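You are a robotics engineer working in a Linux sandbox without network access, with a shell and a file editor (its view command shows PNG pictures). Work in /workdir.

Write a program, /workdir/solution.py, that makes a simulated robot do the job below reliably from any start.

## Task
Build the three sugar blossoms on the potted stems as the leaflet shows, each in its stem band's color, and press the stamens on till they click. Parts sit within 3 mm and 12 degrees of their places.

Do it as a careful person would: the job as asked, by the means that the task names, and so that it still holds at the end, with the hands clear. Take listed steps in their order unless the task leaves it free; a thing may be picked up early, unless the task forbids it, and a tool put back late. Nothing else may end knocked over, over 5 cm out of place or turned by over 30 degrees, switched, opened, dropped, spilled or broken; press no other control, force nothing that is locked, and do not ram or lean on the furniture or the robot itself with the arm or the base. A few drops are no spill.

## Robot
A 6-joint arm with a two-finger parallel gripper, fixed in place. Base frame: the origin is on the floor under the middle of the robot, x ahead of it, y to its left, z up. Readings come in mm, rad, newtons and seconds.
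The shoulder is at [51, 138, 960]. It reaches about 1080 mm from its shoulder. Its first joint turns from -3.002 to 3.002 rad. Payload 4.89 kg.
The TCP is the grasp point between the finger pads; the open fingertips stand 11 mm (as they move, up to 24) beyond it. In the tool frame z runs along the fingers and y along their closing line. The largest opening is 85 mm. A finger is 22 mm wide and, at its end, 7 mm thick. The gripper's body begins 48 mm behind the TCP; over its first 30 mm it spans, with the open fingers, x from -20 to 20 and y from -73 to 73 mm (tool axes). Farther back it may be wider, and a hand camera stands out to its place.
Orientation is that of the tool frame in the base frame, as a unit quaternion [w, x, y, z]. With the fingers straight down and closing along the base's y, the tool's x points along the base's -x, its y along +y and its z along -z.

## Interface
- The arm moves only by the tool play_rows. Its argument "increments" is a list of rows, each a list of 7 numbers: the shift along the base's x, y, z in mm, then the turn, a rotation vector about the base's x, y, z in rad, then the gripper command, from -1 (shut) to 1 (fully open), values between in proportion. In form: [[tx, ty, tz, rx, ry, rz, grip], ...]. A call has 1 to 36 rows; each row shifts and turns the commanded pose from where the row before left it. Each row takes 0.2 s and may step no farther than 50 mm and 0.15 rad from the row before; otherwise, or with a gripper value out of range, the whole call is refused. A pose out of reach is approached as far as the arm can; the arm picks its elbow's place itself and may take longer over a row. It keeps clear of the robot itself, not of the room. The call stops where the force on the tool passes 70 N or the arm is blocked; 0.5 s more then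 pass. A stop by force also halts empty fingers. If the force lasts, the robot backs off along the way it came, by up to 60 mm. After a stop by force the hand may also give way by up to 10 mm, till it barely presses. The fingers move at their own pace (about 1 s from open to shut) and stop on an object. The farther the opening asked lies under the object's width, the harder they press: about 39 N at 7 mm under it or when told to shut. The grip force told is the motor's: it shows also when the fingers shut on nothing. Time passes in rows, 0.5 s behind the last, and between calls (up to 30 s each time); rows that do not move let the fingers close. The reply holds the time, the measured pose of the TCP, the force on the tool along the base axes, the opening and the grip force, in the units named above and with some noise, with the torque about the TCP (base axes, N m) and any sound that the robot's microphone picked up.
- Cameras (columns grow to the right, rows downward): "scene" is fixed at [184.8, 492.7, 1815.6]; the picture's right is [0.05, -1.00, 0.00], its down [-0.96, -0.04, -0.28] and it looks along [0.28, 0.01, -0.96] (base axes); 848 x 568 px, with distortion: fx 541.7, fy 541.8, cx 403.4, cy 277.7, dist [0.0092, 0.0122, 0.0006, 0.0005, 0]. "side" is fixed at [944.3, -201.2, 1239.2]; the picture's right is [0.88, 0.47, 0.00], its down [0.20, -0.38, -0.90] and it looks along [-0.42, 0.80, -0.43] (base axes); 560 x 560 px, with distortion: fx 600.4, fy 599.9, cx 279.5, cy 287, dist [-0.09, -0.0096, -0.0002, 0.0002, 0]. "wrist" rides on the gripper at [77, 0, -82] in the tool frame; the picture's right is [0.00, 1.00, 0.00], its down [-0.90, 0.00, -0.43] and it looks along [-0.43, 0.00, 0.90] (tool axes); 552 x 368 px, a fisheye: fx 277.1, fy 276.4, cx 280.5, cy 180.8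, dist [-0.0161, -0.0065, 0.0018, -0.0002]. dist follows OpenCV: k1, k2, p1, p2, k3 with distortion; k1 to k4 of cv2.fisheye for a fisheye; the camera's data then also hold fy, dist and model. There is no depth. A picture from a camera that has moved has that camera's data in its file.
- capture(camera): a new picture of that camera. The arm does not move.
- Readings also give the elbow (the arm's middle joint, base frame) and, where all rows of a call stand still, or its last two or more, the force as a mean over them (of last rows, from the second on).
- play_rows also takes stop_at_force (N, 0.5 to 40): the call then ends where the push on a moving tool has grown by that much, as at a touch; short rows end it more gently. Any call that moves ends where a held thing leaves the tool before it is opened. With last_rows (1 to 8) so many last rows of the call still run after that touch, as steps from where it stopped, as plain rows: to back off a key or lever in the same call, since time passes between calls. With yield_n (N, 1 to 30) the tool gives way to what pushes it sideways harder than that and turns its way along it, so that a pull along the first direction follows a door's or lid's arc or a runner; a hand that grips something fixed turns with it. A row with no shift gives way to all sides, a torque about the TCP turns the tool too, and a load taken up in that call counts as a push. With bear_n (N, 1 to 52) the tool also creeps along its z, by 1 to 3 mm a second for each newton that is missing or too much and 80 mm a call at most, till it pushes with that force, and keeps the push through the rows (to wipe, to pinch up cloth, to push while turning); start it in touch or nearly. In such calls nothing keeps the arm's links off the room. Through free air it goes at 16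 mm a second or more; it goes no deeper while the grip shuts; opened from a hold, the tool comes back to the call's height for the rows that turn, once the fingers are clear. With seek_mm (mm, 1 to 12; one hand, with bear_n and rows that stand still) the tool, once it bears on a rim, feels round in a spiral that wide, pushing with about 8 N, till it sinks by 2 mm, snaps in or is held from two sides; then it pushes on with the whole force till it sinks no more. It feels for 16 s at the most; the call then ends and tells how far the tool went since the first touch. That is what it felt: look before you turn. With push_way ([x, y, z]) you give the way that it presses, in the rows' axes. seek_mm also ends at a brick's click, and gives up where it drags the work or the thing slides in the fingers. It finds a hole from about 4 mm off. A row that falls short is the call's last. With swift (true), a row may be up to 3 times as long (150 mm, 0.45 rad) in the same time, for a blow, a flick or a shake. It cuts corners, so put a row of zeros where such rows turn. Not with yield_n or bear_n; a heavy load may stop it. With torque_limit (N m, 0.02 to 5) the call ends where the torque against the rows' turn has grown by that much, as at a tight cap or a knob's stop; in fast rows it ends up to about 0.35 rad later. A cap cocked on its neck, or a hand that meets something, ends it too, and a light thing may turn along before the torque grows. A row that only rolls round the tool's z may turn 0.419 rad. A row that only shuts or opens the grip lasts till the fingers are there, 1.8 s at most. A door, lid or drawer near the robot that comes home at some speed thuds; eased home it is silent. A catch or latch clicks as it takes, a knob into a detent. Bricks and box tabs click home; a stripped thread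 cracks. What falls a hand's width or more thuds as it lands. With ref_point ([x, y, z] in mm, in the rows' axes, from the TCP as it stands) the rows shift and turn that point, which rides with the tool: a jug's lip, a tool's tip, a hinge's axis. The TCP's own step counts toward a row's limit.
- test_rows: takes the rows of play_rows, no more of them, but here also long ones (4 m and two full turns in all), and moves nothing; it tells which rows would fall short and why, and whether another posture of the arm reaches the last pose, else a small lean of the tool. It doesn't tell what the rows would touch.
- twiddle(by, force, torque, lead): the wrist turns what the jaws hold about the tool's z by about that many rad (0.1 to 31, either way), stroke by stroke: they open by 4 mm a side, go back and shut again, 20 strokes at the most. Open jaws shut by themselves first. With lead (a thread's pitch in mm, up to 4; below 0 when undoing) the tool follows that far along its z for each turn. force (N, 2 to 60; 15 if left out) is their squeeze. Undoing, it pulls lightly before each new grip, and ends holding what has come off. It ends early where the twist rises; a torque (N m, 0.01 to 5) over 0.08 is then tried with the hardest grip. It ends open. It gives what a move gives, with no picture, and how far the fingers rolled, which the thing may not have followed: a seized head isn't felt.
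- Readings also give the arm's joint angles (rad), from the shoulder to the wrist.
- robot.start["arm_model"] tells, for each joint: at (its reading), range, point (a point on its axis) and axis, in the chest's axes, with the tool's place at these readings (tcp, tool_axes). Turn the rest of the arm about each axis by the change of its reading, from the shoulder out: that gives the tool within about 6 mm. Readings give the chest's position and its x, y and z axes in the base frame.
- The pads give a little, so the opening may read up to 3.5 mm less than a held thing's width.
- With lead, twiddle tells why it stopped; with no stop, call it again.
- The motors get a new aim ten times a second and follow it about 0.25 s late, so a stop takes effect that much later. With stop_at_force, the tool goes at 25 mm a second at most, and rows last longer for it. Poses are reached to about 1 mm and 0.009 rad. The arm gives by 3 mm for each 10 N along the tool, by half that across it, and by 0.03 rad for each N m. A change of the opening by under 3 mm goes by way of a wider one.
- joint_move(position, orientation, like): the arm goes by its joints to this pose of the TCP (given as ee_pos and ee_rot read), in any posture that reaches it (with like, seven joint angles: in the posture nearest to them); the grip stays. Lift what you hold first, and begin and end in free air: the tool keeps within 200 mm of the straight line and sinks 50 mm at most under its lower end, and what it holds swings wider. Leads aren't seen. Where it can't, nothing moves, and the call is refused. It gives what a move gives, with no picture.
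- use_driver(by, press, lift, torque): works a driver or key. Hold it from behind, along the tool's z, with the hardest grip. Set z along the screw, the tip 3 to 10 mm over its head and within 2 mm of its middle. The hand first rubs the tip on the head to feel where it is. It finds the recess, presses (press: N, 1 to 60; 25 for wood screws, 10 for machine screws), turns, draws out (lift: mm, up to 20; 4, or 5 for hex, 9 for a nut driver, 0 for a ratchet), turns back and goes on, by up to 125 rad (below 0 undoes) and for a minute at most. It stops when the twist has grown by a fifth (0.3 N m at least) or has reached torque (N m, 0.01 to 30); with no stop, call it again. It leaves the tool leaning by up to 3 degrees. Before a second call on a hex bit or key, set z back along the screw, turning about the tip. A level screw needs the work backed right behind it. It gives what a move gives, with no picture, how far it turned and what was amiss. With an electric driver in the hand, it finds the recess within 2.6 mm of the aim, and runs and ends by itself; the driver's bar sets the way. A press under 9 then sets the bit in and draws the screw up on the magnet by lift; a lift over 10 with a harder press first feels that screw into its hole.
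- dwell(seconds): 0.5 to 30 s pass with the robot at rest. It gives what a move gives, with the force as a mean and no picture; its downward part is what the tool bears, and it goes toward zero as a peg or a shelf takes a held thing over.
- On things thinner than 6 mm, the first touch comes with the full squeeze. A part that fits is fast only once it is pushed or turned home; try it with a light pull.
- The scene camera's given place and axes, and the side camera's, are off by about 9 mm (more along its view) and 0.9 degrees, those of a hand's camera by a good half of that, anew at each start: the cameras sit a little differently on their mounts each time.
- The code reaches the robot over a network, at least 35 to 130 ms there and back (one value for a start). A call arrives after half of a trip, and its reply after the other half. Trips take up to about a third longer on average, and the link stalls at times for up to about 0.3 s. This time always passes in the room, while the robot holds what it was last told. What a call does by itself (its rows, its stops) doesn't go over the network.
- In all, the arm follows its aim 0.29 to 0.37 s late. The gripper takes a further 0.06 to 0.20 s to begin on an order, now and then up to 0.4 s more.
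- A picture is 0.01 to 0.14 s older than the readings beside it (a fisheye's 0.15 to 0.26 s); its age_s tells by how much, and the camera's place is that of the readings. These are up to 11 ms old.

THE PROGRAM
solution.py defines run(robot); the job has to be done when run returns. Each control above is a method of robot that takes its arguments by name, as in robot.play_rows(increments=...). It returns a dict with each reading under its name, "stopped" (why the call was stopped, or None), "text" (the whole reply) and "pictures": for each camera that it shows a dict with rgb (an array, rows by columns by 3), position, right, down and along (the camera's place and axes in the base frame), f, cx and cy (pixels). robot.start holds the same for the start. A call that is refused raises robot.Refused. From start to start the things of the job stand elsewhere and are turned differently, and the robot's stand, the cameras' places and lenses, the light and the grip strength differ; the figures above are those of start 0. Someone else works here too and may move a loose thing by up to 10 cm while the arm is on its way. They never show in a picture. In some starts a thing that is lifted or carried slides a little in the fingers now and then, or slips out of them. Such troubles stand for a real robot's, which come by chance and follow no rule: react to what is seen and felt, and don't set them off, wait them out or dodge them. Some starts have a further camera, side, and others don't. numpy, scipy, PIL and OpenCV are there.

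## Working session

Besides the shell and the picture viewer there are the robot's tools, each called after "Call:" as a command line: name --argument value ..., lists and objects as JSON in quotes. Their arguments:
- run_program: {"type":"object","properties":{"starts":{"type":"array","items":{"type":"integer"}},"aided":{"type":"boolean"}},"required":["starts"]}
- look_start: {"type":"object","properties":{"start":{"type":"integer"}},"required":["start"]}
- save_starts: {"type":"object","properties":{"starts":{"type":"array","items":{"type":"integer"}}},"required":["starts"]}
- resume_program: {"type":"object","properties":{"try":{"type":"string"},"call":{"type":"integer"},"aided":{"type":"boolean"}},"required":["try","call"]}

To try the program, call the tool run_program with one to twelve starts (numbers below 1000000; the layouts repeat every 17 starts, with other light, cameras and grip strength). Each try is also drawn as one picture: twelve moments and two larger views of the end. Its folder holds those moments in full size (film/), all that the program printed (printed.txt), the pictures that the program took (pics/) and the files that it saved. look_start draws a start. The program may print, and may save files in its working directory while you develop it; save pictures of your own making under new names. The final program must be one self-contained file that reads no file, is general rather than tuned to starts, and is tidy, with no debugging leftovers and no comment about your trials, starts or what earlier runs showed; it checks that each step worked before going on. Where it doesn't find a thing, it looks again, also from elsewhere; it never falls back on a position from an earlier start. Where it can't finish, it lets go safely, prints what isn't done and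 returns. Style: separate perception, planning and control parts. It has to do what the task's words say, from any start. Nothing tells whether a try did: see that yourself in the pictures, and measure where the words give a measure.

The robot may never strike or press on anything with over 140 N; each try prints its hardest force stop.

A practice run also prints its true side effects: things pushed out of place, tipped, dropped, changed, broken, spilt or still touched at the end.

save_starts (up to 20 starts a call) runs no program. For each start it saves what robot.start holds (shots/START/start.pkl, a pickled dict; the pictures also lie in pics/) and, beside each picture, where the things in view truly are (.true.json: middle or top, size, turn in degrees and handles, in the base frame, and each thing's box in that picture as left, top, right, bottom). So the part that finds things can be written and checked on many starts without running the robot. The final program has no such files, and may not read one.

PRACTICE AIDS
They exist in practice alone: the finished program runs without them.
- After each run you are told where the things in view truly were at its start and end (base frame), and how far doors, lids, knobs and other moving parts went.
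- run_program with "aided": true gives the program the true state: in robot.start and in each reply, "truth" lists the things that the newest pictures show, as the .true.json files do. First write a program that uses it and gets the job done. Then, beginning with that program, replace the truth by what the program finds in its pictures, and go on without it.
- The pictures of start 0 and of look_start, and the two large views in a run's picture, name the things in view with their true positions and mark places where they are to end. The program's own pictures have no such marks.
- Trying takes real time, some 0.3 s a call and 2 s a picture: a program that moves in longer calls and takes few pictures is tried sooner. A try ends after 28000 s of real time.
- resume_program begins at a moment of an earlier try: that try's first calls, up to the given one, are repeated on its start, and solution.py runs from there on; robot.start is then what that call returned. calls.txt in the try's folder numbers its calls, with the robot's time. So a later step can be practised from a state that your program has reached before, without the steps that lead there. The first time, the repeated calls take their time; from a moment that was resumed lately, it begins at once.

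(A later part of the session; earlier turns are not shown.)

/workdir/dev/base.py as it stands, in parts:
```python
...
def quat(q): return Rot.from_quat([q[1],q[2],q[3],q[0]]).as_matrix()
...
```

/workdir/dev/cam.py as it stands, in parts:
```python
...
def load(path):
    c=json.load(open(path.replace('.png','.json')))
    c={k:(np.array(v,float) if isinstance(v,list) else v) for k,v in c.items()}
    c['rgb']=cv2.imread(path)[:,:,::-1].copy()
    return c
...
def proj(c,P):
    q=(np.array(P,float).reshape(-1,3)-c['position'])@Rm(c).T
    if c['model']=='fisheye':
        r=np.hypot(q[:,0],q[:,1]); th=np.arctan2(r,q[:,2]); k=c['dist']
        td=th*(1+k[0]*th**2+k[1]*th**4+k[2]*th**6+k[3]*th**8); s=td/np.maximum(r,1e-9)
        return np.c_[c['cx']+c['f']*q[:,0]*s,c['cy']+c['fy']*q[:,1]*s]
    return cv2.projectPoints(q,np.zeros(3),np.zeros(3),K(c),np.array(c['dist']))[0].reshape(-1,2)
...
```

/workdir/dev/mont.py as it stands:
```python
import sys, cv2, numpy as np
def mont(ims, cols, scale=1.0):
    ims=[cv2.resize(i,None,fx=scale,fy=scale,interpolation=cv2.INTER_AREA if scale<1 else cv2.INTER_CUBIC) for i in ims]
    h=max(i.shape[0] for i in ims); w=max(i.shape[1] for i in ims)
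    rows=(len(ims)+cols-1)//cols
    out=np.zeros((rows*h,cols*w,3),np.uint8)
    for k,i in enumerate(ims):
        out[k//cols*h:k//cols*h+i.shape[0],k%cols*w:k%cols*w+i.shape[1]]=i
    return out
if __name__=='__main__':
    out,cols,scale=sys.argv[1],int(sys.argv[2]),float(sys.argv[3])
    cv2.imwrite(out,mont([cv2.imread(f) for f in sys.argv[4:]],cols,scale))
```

View /workdir/dev/m1.png

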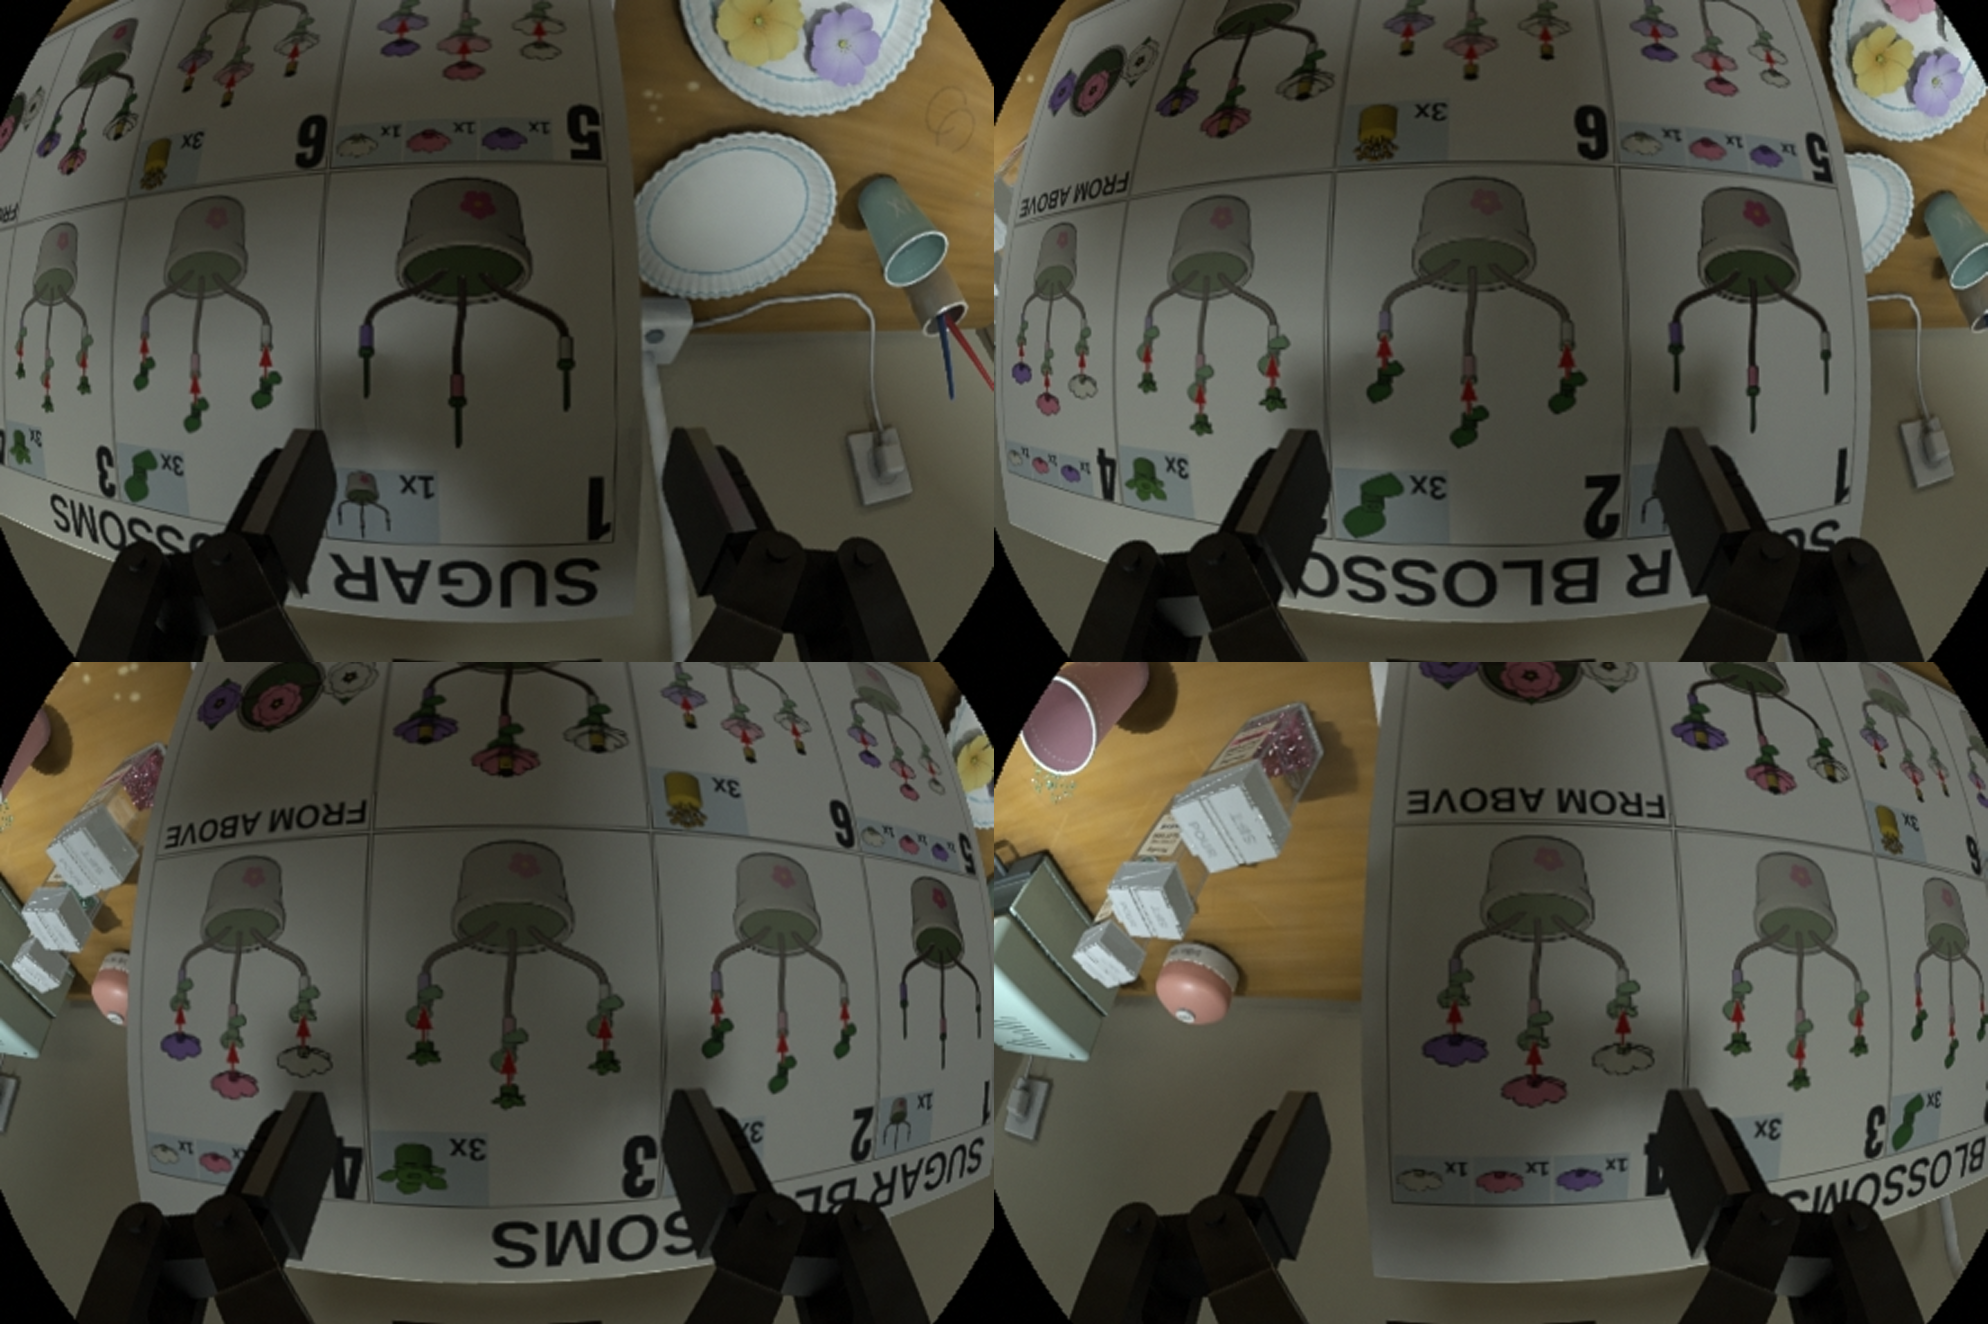

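View /workdir/dev/m2.png

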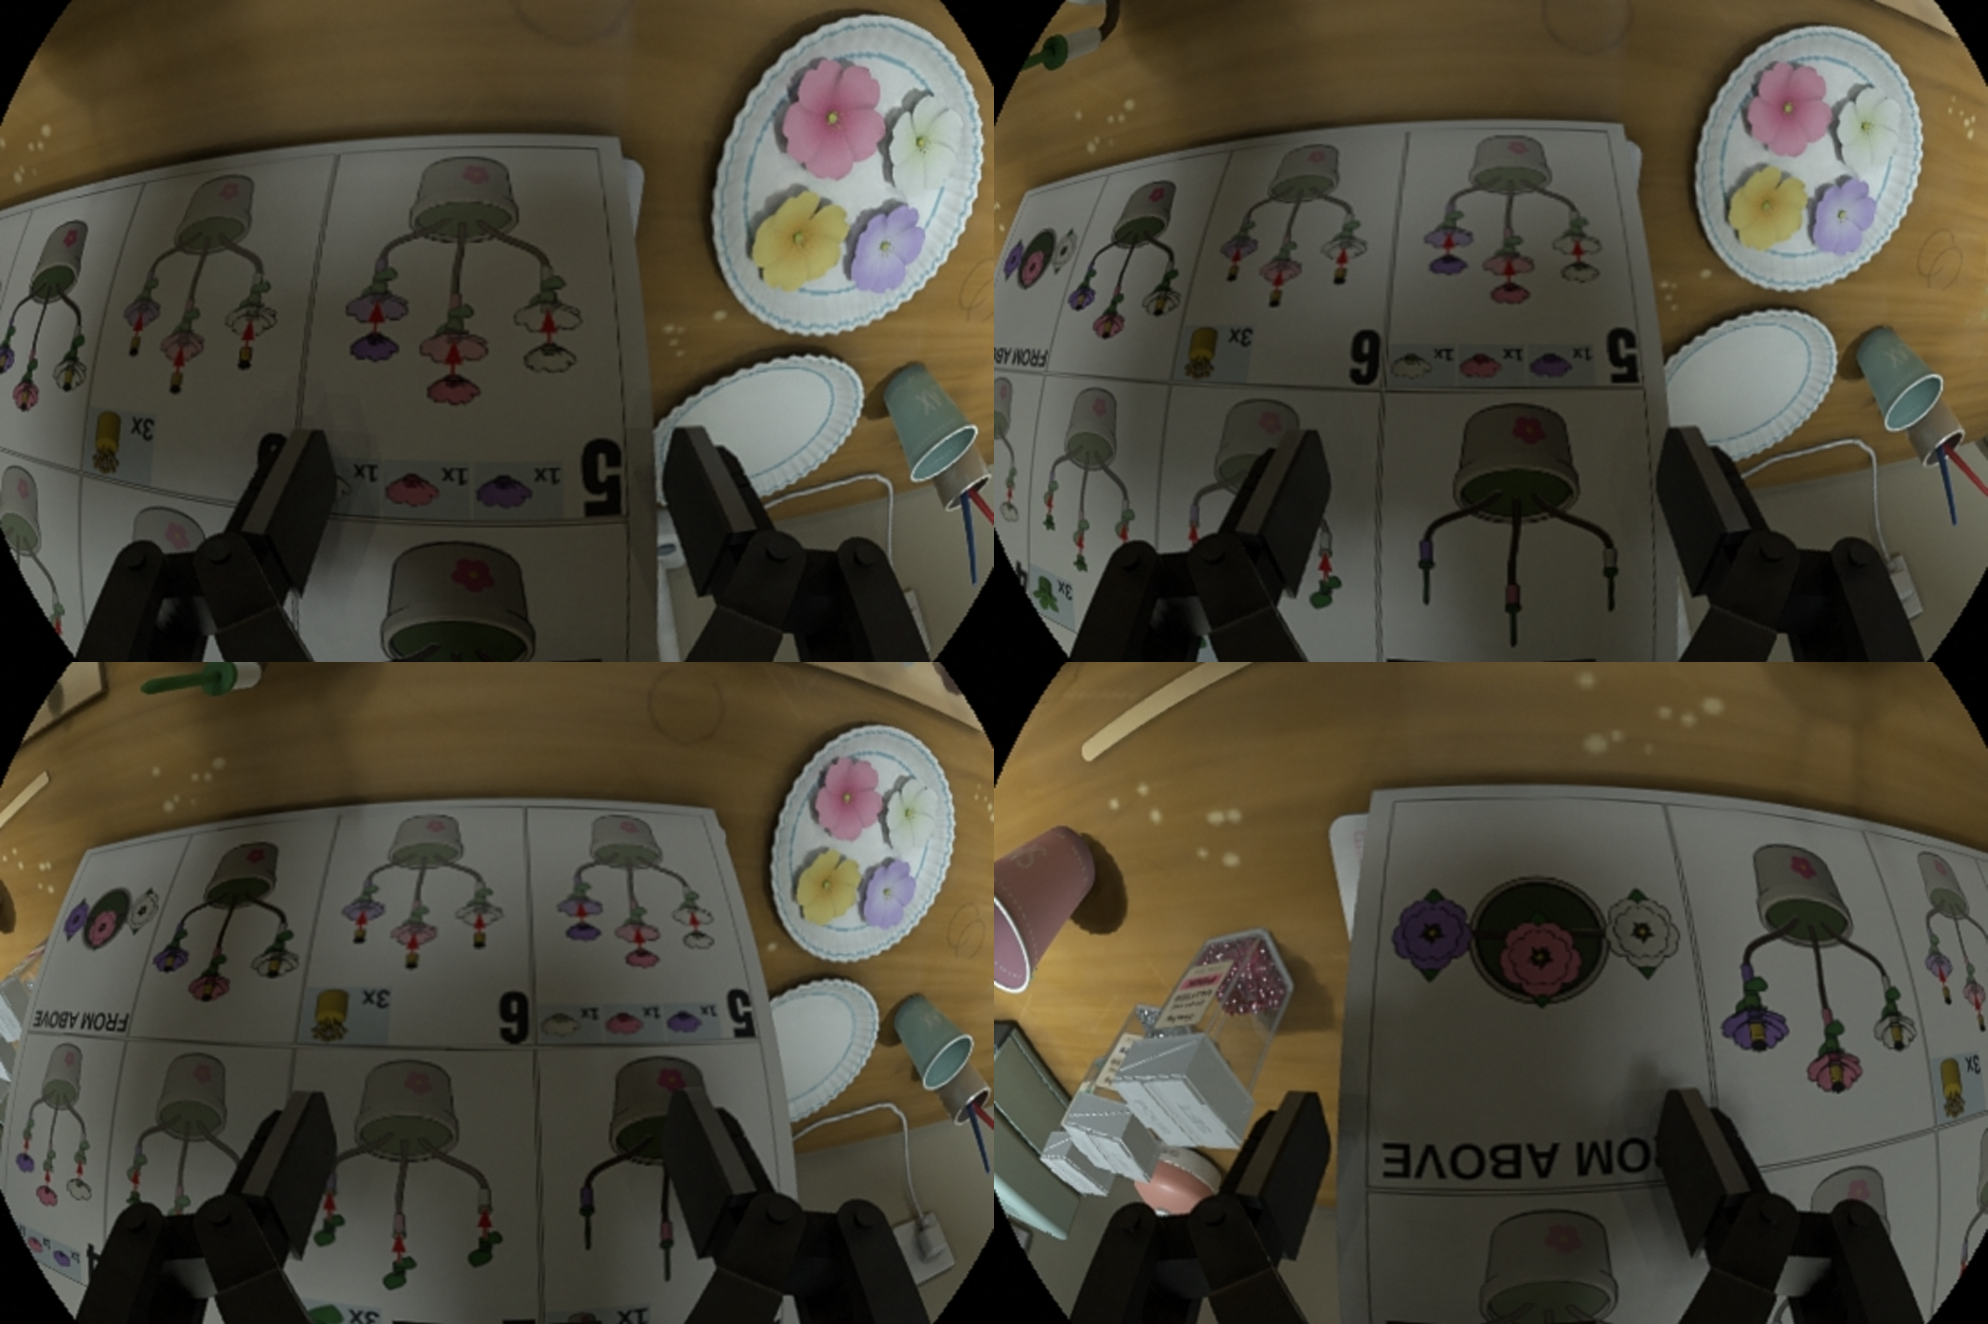

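```bash
cd /workdir; cat > dev/rect.py <<'E'
import sys; sys.path.insert(0,'dev')
from cam import *
def pk(p):
    c=pickle.load(open(p,'rb')); return c
def rect(c,O,U,V,w,h,res):
    u,v=np.meshgrid((np.arange(int(w/res))+.5)*res-w/2,(np.arange(int(h/res))+.5)*res-h/2)
    P=np.array(O)+u[...,None]*np.array(U)+v[...,None]*np.array(V)
    uv=proj(c,P).reshape(*u.shape,2).astype(np.float32)
    return cv2.remap(c['rgb'],uv[...,0],uv[...,1],cv2.INTER_LANCZOS4)[:,:,::-1]
def gam(im,g=0.6,k=None):
    im=im.astype(float); k=k or np.percentile(im,99.5)
    return (np.clip(im/k,0,1)**g*255).astype(np.uint8)
E
python3 - <<'E'
import sys; sys.path.insert(0,'dev')
from rect import *
from mont import mont
BL,BR,TL=np.array([501,849,750.]),np.array([807,543,750.]),np.array([601,947,1017.])
U=(BR-BL)/np.linalg.norm(BR-BL);V=-(TL-BL)/np.linalg.norm(TL-BL)
def L(u,v): return BL+u*(BR-BL)+v*(TL-BL)
c=pk('runs/003_start0/leaf7.pkl')
a=gam(rect(c,L(.87,.2),U,V,120,70,0.07),0.7)
cv2.imwrite('dev/m1.png',a)
R='runs/003_start0/'
cv2.imwrite('dev/m2.png',mont([gam(cv2.imread(R+n+'.png'),0.7) for n in ['pot_top','pot_top2','leafp_hi','leafp_lo']],2,1.8))
cv2.imwrite('dev/m3.png',mont([gam(cv2.imread(R+n+'.png'),0.7) for n in ['calyx_lo','stamen_lo','large_lo','small_lo']],2,1.8))
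E
```

```text
(no output)
```

View /workdir/dev/m1.png

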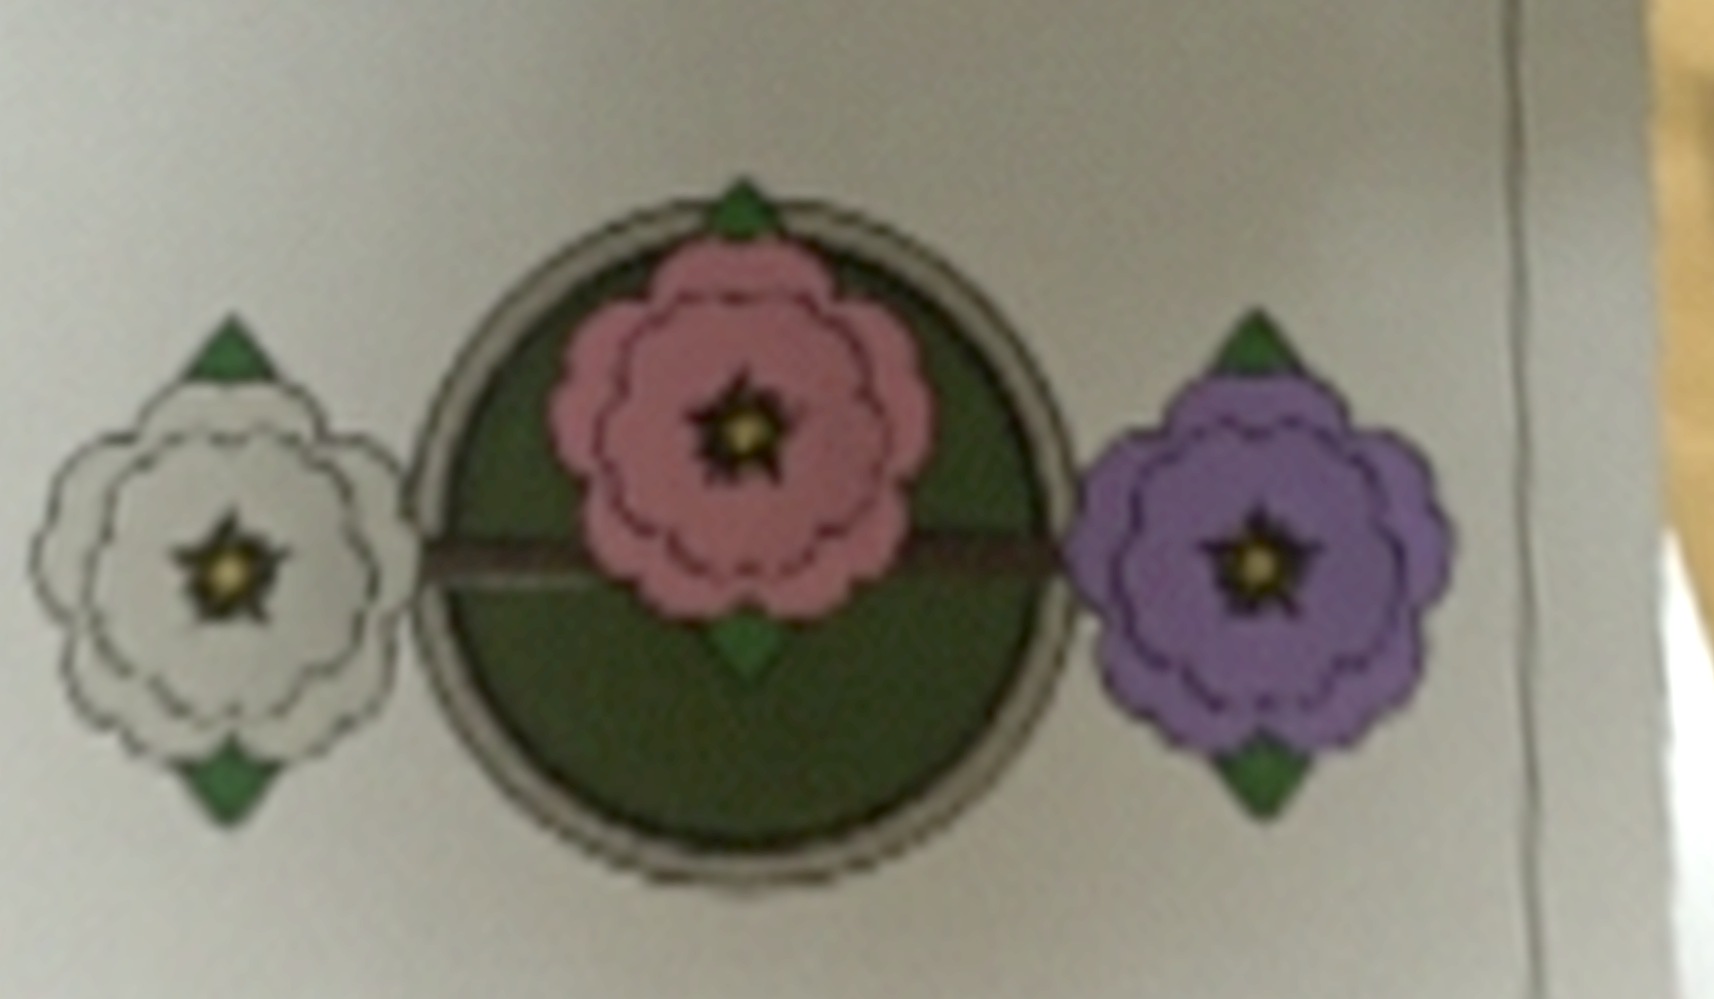

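View /workdir/dev/m2.png

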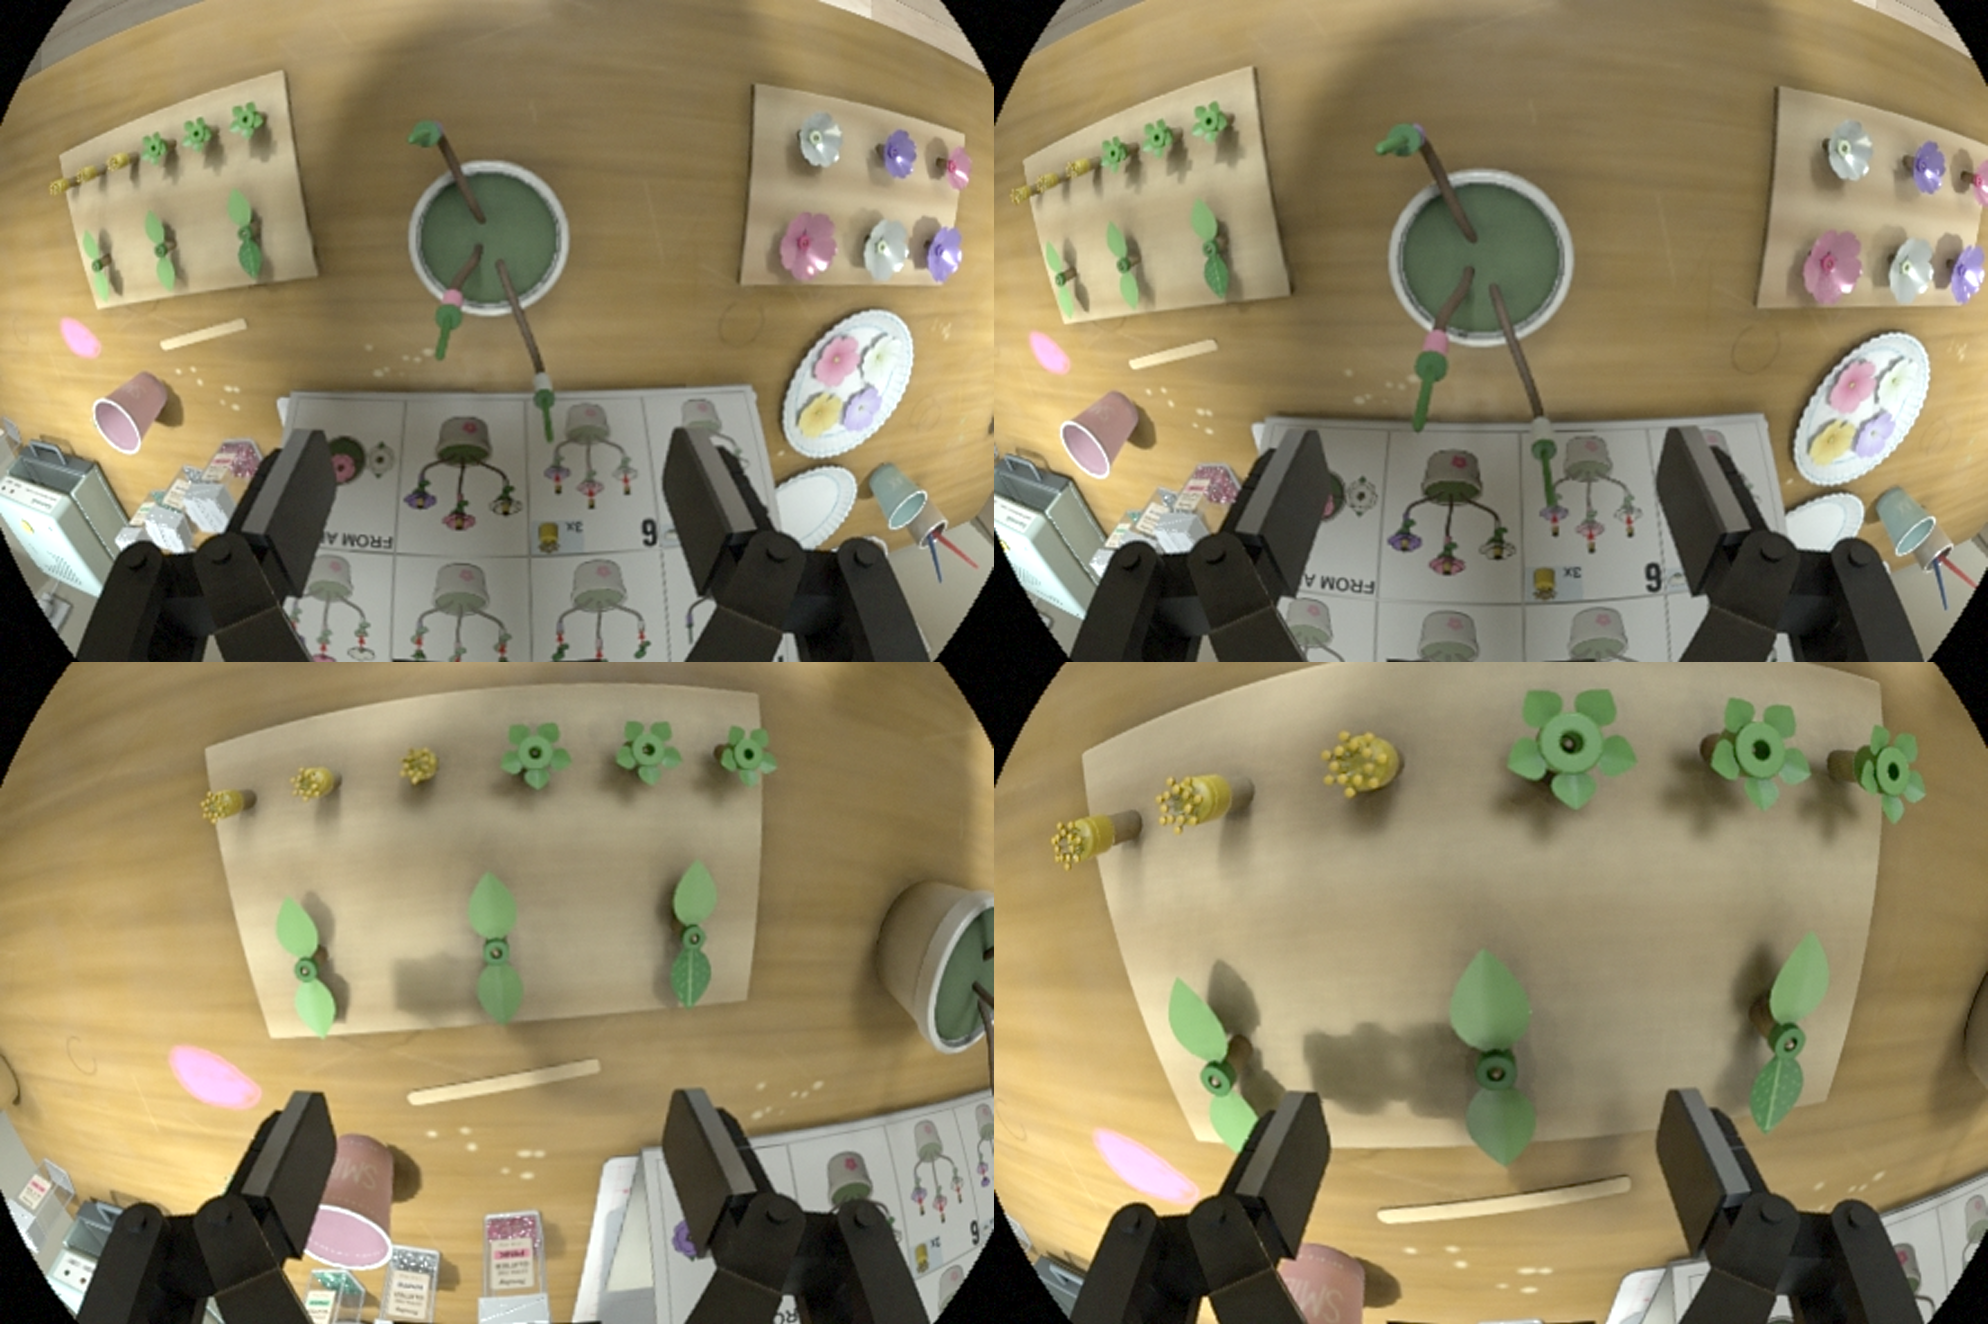

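View /workdir/dev/m3.png

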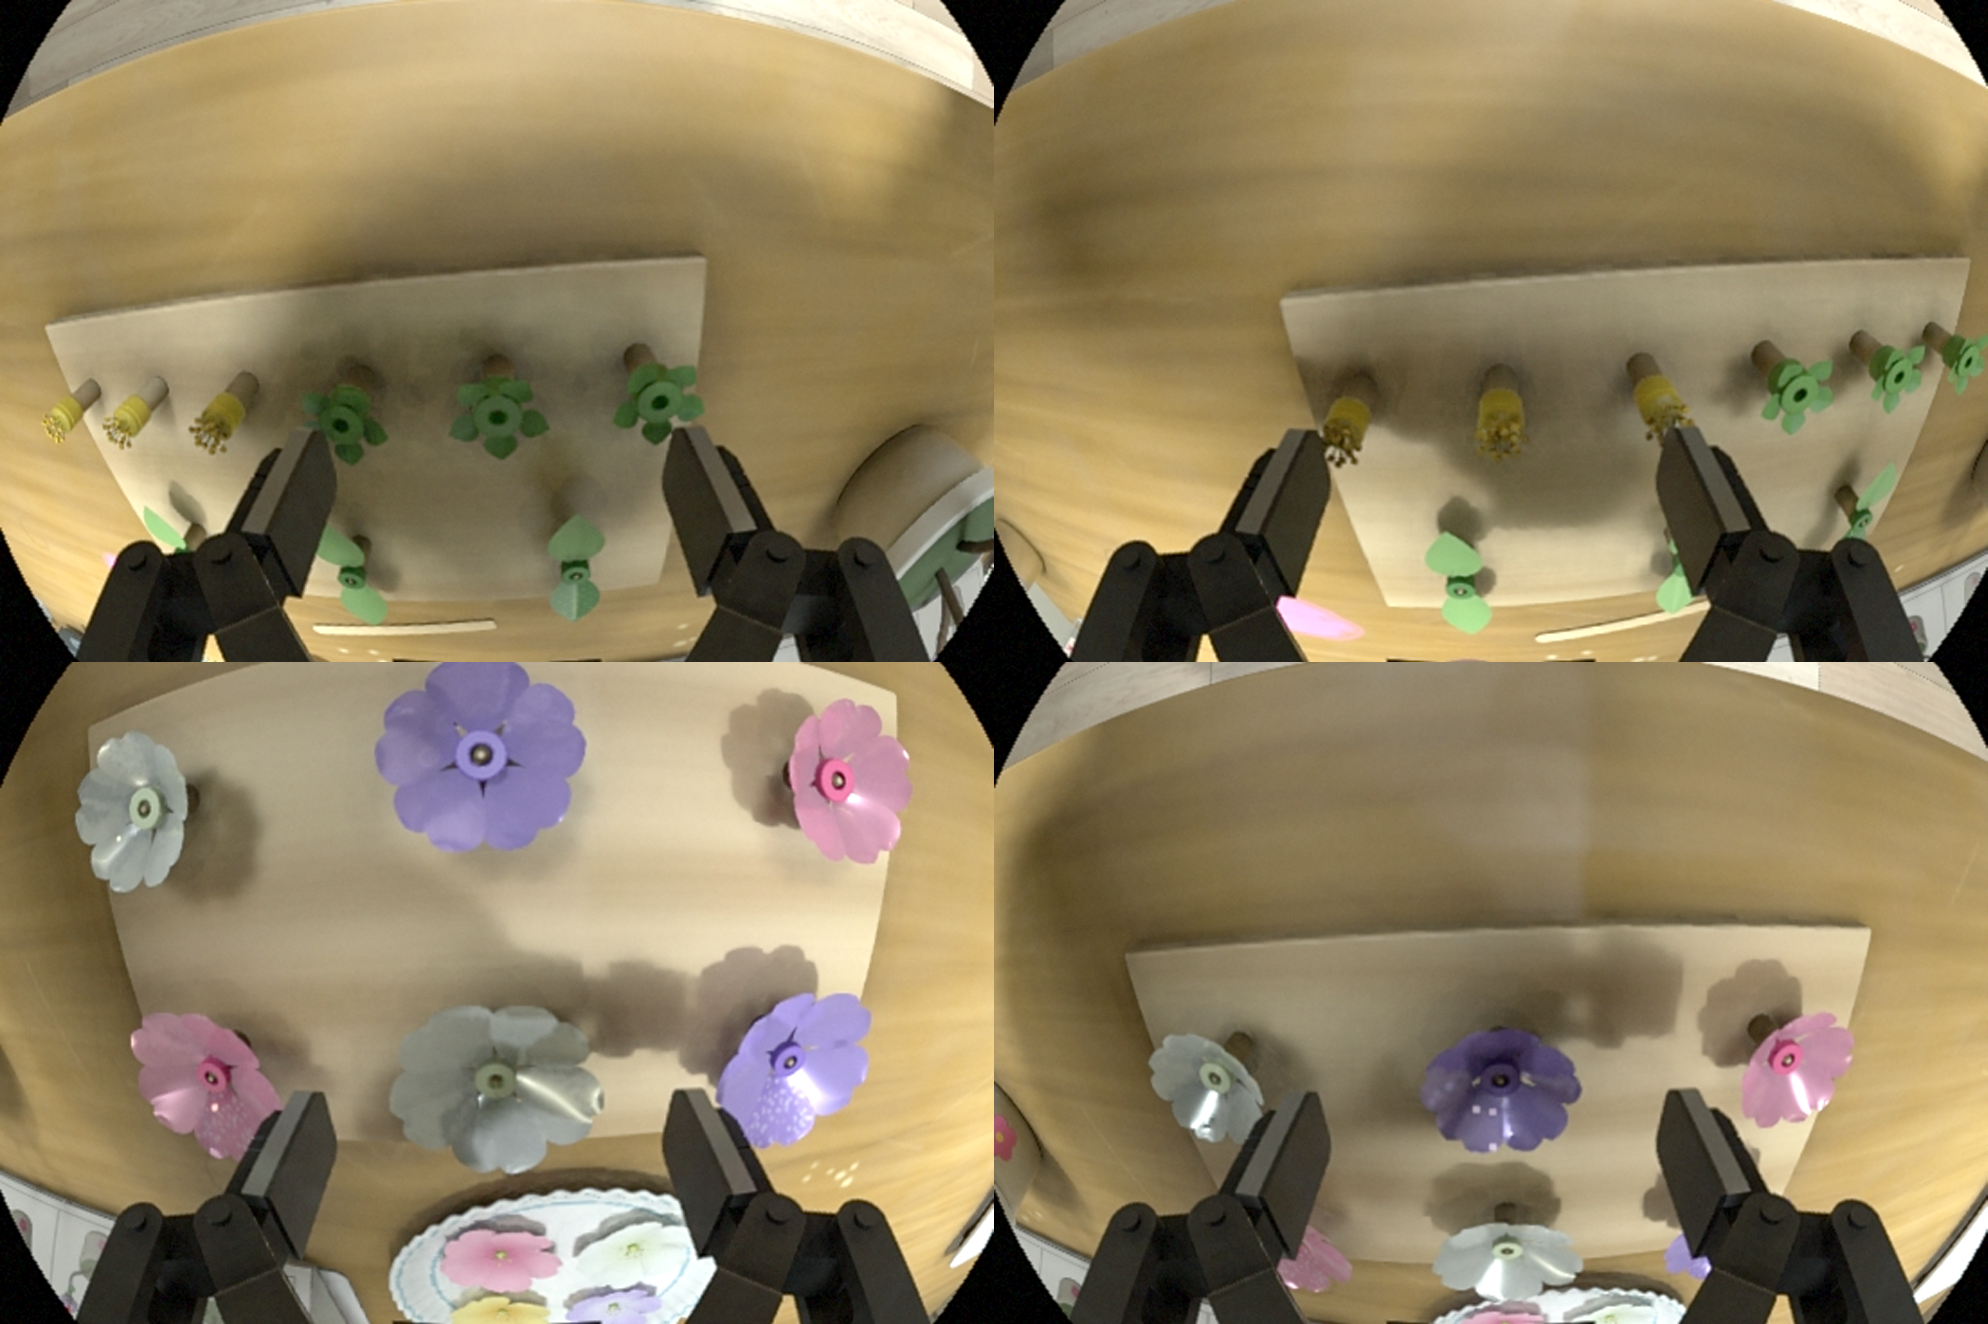

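```bash
cd /workdir; python3 - <<'E'
import sys; sys.path.insert(0,'dev')
from rect import *
from base import *
from mont import mont
import glob
np.set_printoptions(precision=4,suppress=True,linewidth=200)
ims=[]
for s in range(17):
    d=pickle.load(open(f'shots/{s}/start.pkl','rb')); c=d['pictures']['wrist']; R=quat(d['ee_rot'])
    print(s,R.T@(c['position']-d['ee_pos']),R.T@c['right'],R.T@c['along'],c['f'],c['fy'],c['cx'],c['cy'],c['dist'])
    ims.append(gam(c['rgb'][220:368,100:460,::-1],0.6))
cv2.imwrite('dev/m1.png',mont(ims,5,1.1))
for f in sorted(glob.glob('runs/003_start0/*.pkl')):
    c=pk(f); R=c['R']; print(f[16:],R.T@(c['position']-c['tcp']),R.T@c['right'],R.T@c['along'],c['age_s'])
A=pk('runs/003_start0/pot_top.pkl');B=pk('runs/003_start0/pot_top2.pkl')
for a,b in [((409,137),(1378-994,151)),((441,359),(1418-994,432)),((549,440),(1552-994,510)),((448,317),(1431-994,367)),((544,398),(1542-994,447))]:
    print(tri([(A,np.array(a)/1.8),(B,np.array(b)/1.8)]))
E
```

```text
0 [ 76.7  -0.5 -81.2] [ 0.001   1.     -0.0013] [-0.4295  0.0016  0.903 ] 277.1 276.4 280.5 180.8 [-0.0161 -0.0065  0.0018 -0.0002]
1 [ 77.4   0.5 -80.7] [0.001  1.     0.0015] [-0.4297 -0.0009  0.9029] 277.1 276.4 280.5 180.8 [-0.0161 -0.0065  0.0018 -0.0002]
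2 [ 76.4   0.2 -80.9] [-0.0017  1.      0.0019] [-0.4293 -0.0025  0.9032] 277.1 276.4 280.5 180.8 [-0.0161 -0.0065  0.0018 -0.0002]
3 [ 79.6  -0.9 -79.6] [-0.0008  1.      0.0005] [-0.4294 -0.0008  0.9031] 277.1 276.4 280.5 180.8 [-0.0161 -0.0065  0.0018 -0.0002]
4 [ 77.7382   0.6    -80.9556] [ 0.0021  1.     -0.0003] [-0.4303  0.0011  0.9028] 277.1 276.4 280.5 180.8 [-0.0161 -0.0065  0.0018 -0.0002]
5 [ 76.5   0.8 -80.6] [-0.0005  1.     -0.0009] [-0.4304  0.0006  0.9026] 277.1 276.4 280.5 180.8 [-0.0161 -0.0065  0.0018 -0.0002]
6 [ 77.7  -0.1 -81.1] [-0.0008  1.     -0.0004] [-0.4308  0.      0.9025] 277.1 276.4 280.5 180.8 [-0.0161 -0.0065  0.0018 -0.0002]
7 [ 76.9   0.9 -80.7] [-0.0018  1.     -0.0017] [-0.4311  0.0007  0.9024] 277.1 276.4 280.5 180.8 [-0.0161 -0.0065  0.0018 -0.0002]
8 [ 77.5   0.2 -81.1] [0.0002 1.     0.0014] [-0.4299 -0.0012  0.9029] 277.1 276.4 280.5 180.8 [-0.0161 -0.0065  0.0018 -0.0002]
9 [ 77.2  -1.1 -80.7] [0.     1.     0.0006] [-0.43   -0.0006  0.9028] 277.1 276.4 280.5 180.8 [-0.0161 -0.0065  0.0018 -0.0002]
10 [ 75.7   0.2 -80.9] [-0.0015  1.     -0.0001] [-0.4292 -0.0005  0.9032] 277.1 276.4 280.5 180.8 [-0.0161 -0.0065  0.0018 -0.0002]
11 [ 78.0388  -0.3    -80.6562] [-0.0011  1.      0.0015] [-0.4299 -0.0019  0.9029] 277.1 276.4 280.5 180.8 [-0.0161 -0.0065  0.0018 -0.0002]
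12 [ 75.7  -0.3 -80.7] [0.0013 1.     0.0001] [-0.4293  0.0004  0.9031] 277.1 276.4 280.5 180.8 [-0.0161 -0.0065  0.0018 -0.0002]
13 [ 77.8   0.5 -80.8] [-0.0008  1.      0.0002] [-0.4302 -0.0005  0.9028] 277.1 276.4 280.5 180.8 [-0.0161 -0.0065  0.0018 -0.0002]
14 [ 77.2  -0.8 -81. ] [ 0.0002  1.     -0.0004] [-0.4297  0.0005  0.9029] 277.1 276.4 280.5 180.8 [-0.0161 -0.0065  0.0018 -0.0002]
15 [ 77.3  -0.5 -80.6] [-0.0007  1.     -0.0015] [-0.4298  0.001   0.9029] 277.1 276.4 280.5 180.8 [-0.0161 -0.0065  0.0018 -0.0002]
16 [ 77.1  -0.9 -80.9] [-0.0006  1.      0.0004] [-0.431  -0.0007  0.9023] 277.1 276.4 280.5 180.8 [-0.0161 -0.0065  0.0018 -0.0002]
calyx_hi.pkl [ 77.2084  -0.5895 -80.9423] [-0.0004  1.     -0.0033] [-0.4294  0.0027  0.9031] 0.188
calyx_lo.pkl [ 76.7386  -0.8818 -81.0196] [-0.0001  1.     -0.0012] [-0.4298  0.001   0.9029] 0.165
large_hi.pkl [ 77.4185  -0.8202 -80.9395] [ 0.0006  1.     -0.0019] [-0.4312  0.002   0.9024] 0.185
large_lo.pkl [ 76.9236  -0.7486 -80.84  ] [ 0.0006  1.     -0.0017] [-0.4313  0.0018  0.9022] 0.162
leaf0.pkl [ 77.362   -0.7509 -81.1535] [-0.0006  1.     -0.0041] [-0.4295  0.0032  0.903 ] 0.185
leaf1.pkl [ 77.6564  -1.0671 -80.6853] [ 0.0005  1.     -0.0017] [-0.4299  0.0018  0.9028] 0.159
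leaf2.pkl [ 77.5602  -0.9194 -81.2196] [-0.001   1.     -0.0019] [-0.4301  0.0012  0.9028] 0.19
leaf3.pkl [ 77.5638  -0.7558 -80.908 ] [ 0.0004  0.9999 -0.0032] [-0.4305  0.003   0.9026] 0.172
leaf4.pkl [ 77.3025  -0.6378 -81.1301] [-0.0009  1.     -0.0026] [-0.4301  0.002   0.9028] 0.171
leaf5.pkl [ 77.4305  -1.0463 -81.1695] [ 0.0015  1.     -0.0018] [-0.4311  0.0022  0.9023] 0.179
leaf6.pkl [ 77.4216  -0.7222 -81.4486] [ 0.0003  1.     -0.0018] [-0.4304  0.0019  0.9027] 0.17
leaf7.pkl [ 77.5722  -0.9972 -81.0122] [ 0.0007  1.     -0.0019] [-0.4314  0.0021  0.9022] 0.16
leafp_hi.pkl [ 77.0711  -1.2794 -80.9029] [ 0.0017  1.     -0.0021] [-0.4314  0.0027  0.9021] 0.188
leafp_lo.pkl [ 77.193   -0.8427 -80.5185] [ 0.0016  1.     -0.0026] [-0.4305  0.0031  0.9026] 0.175
pot_top.pkl [ 77.1426  -0.676  -80.7983] [ 0.0004  1.     -0.0004] [-0.4314  0.0005  0.9022] 0.187
pot_top2.pkl [ 77.2187  -0.9088 -80.8974] [ 0.0021  1.     -0.0003] [-0.4319  0.0012  0.9019] 0.174
small_hi.pkl [ 76.994   -0.9609 -80.8395] [ 0.0002  1.     -0.0018] [-0.4295  0.0018  0.9031] 0.171
small_lo.pkl [ 77.2408  -0.5914 -81.0787] [ 0.0004  1.     -0.0002] [-0.4299  0.0004  0.9029] 0.182
stamen_hi.pkl [ 77.2639  -0.3592 -80.9288] [-0.0002  1.      0.0001] [-0.43   -0.0003  0.9029] 0.192
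stamen_lo.pkl [ 77.5521  -0.8965 -80.6786] [-0.0001  1.     -0.0023] [-0.4309  0.002   0.9024] 0.179
[525.8023 495.1271 936.5659]
[573.8294 556.2677 953.5395]
[580.5463 624.1181 934.5213]
[575.9558 556.445  913.2096]
[591.217  637.175  875.2777]
```

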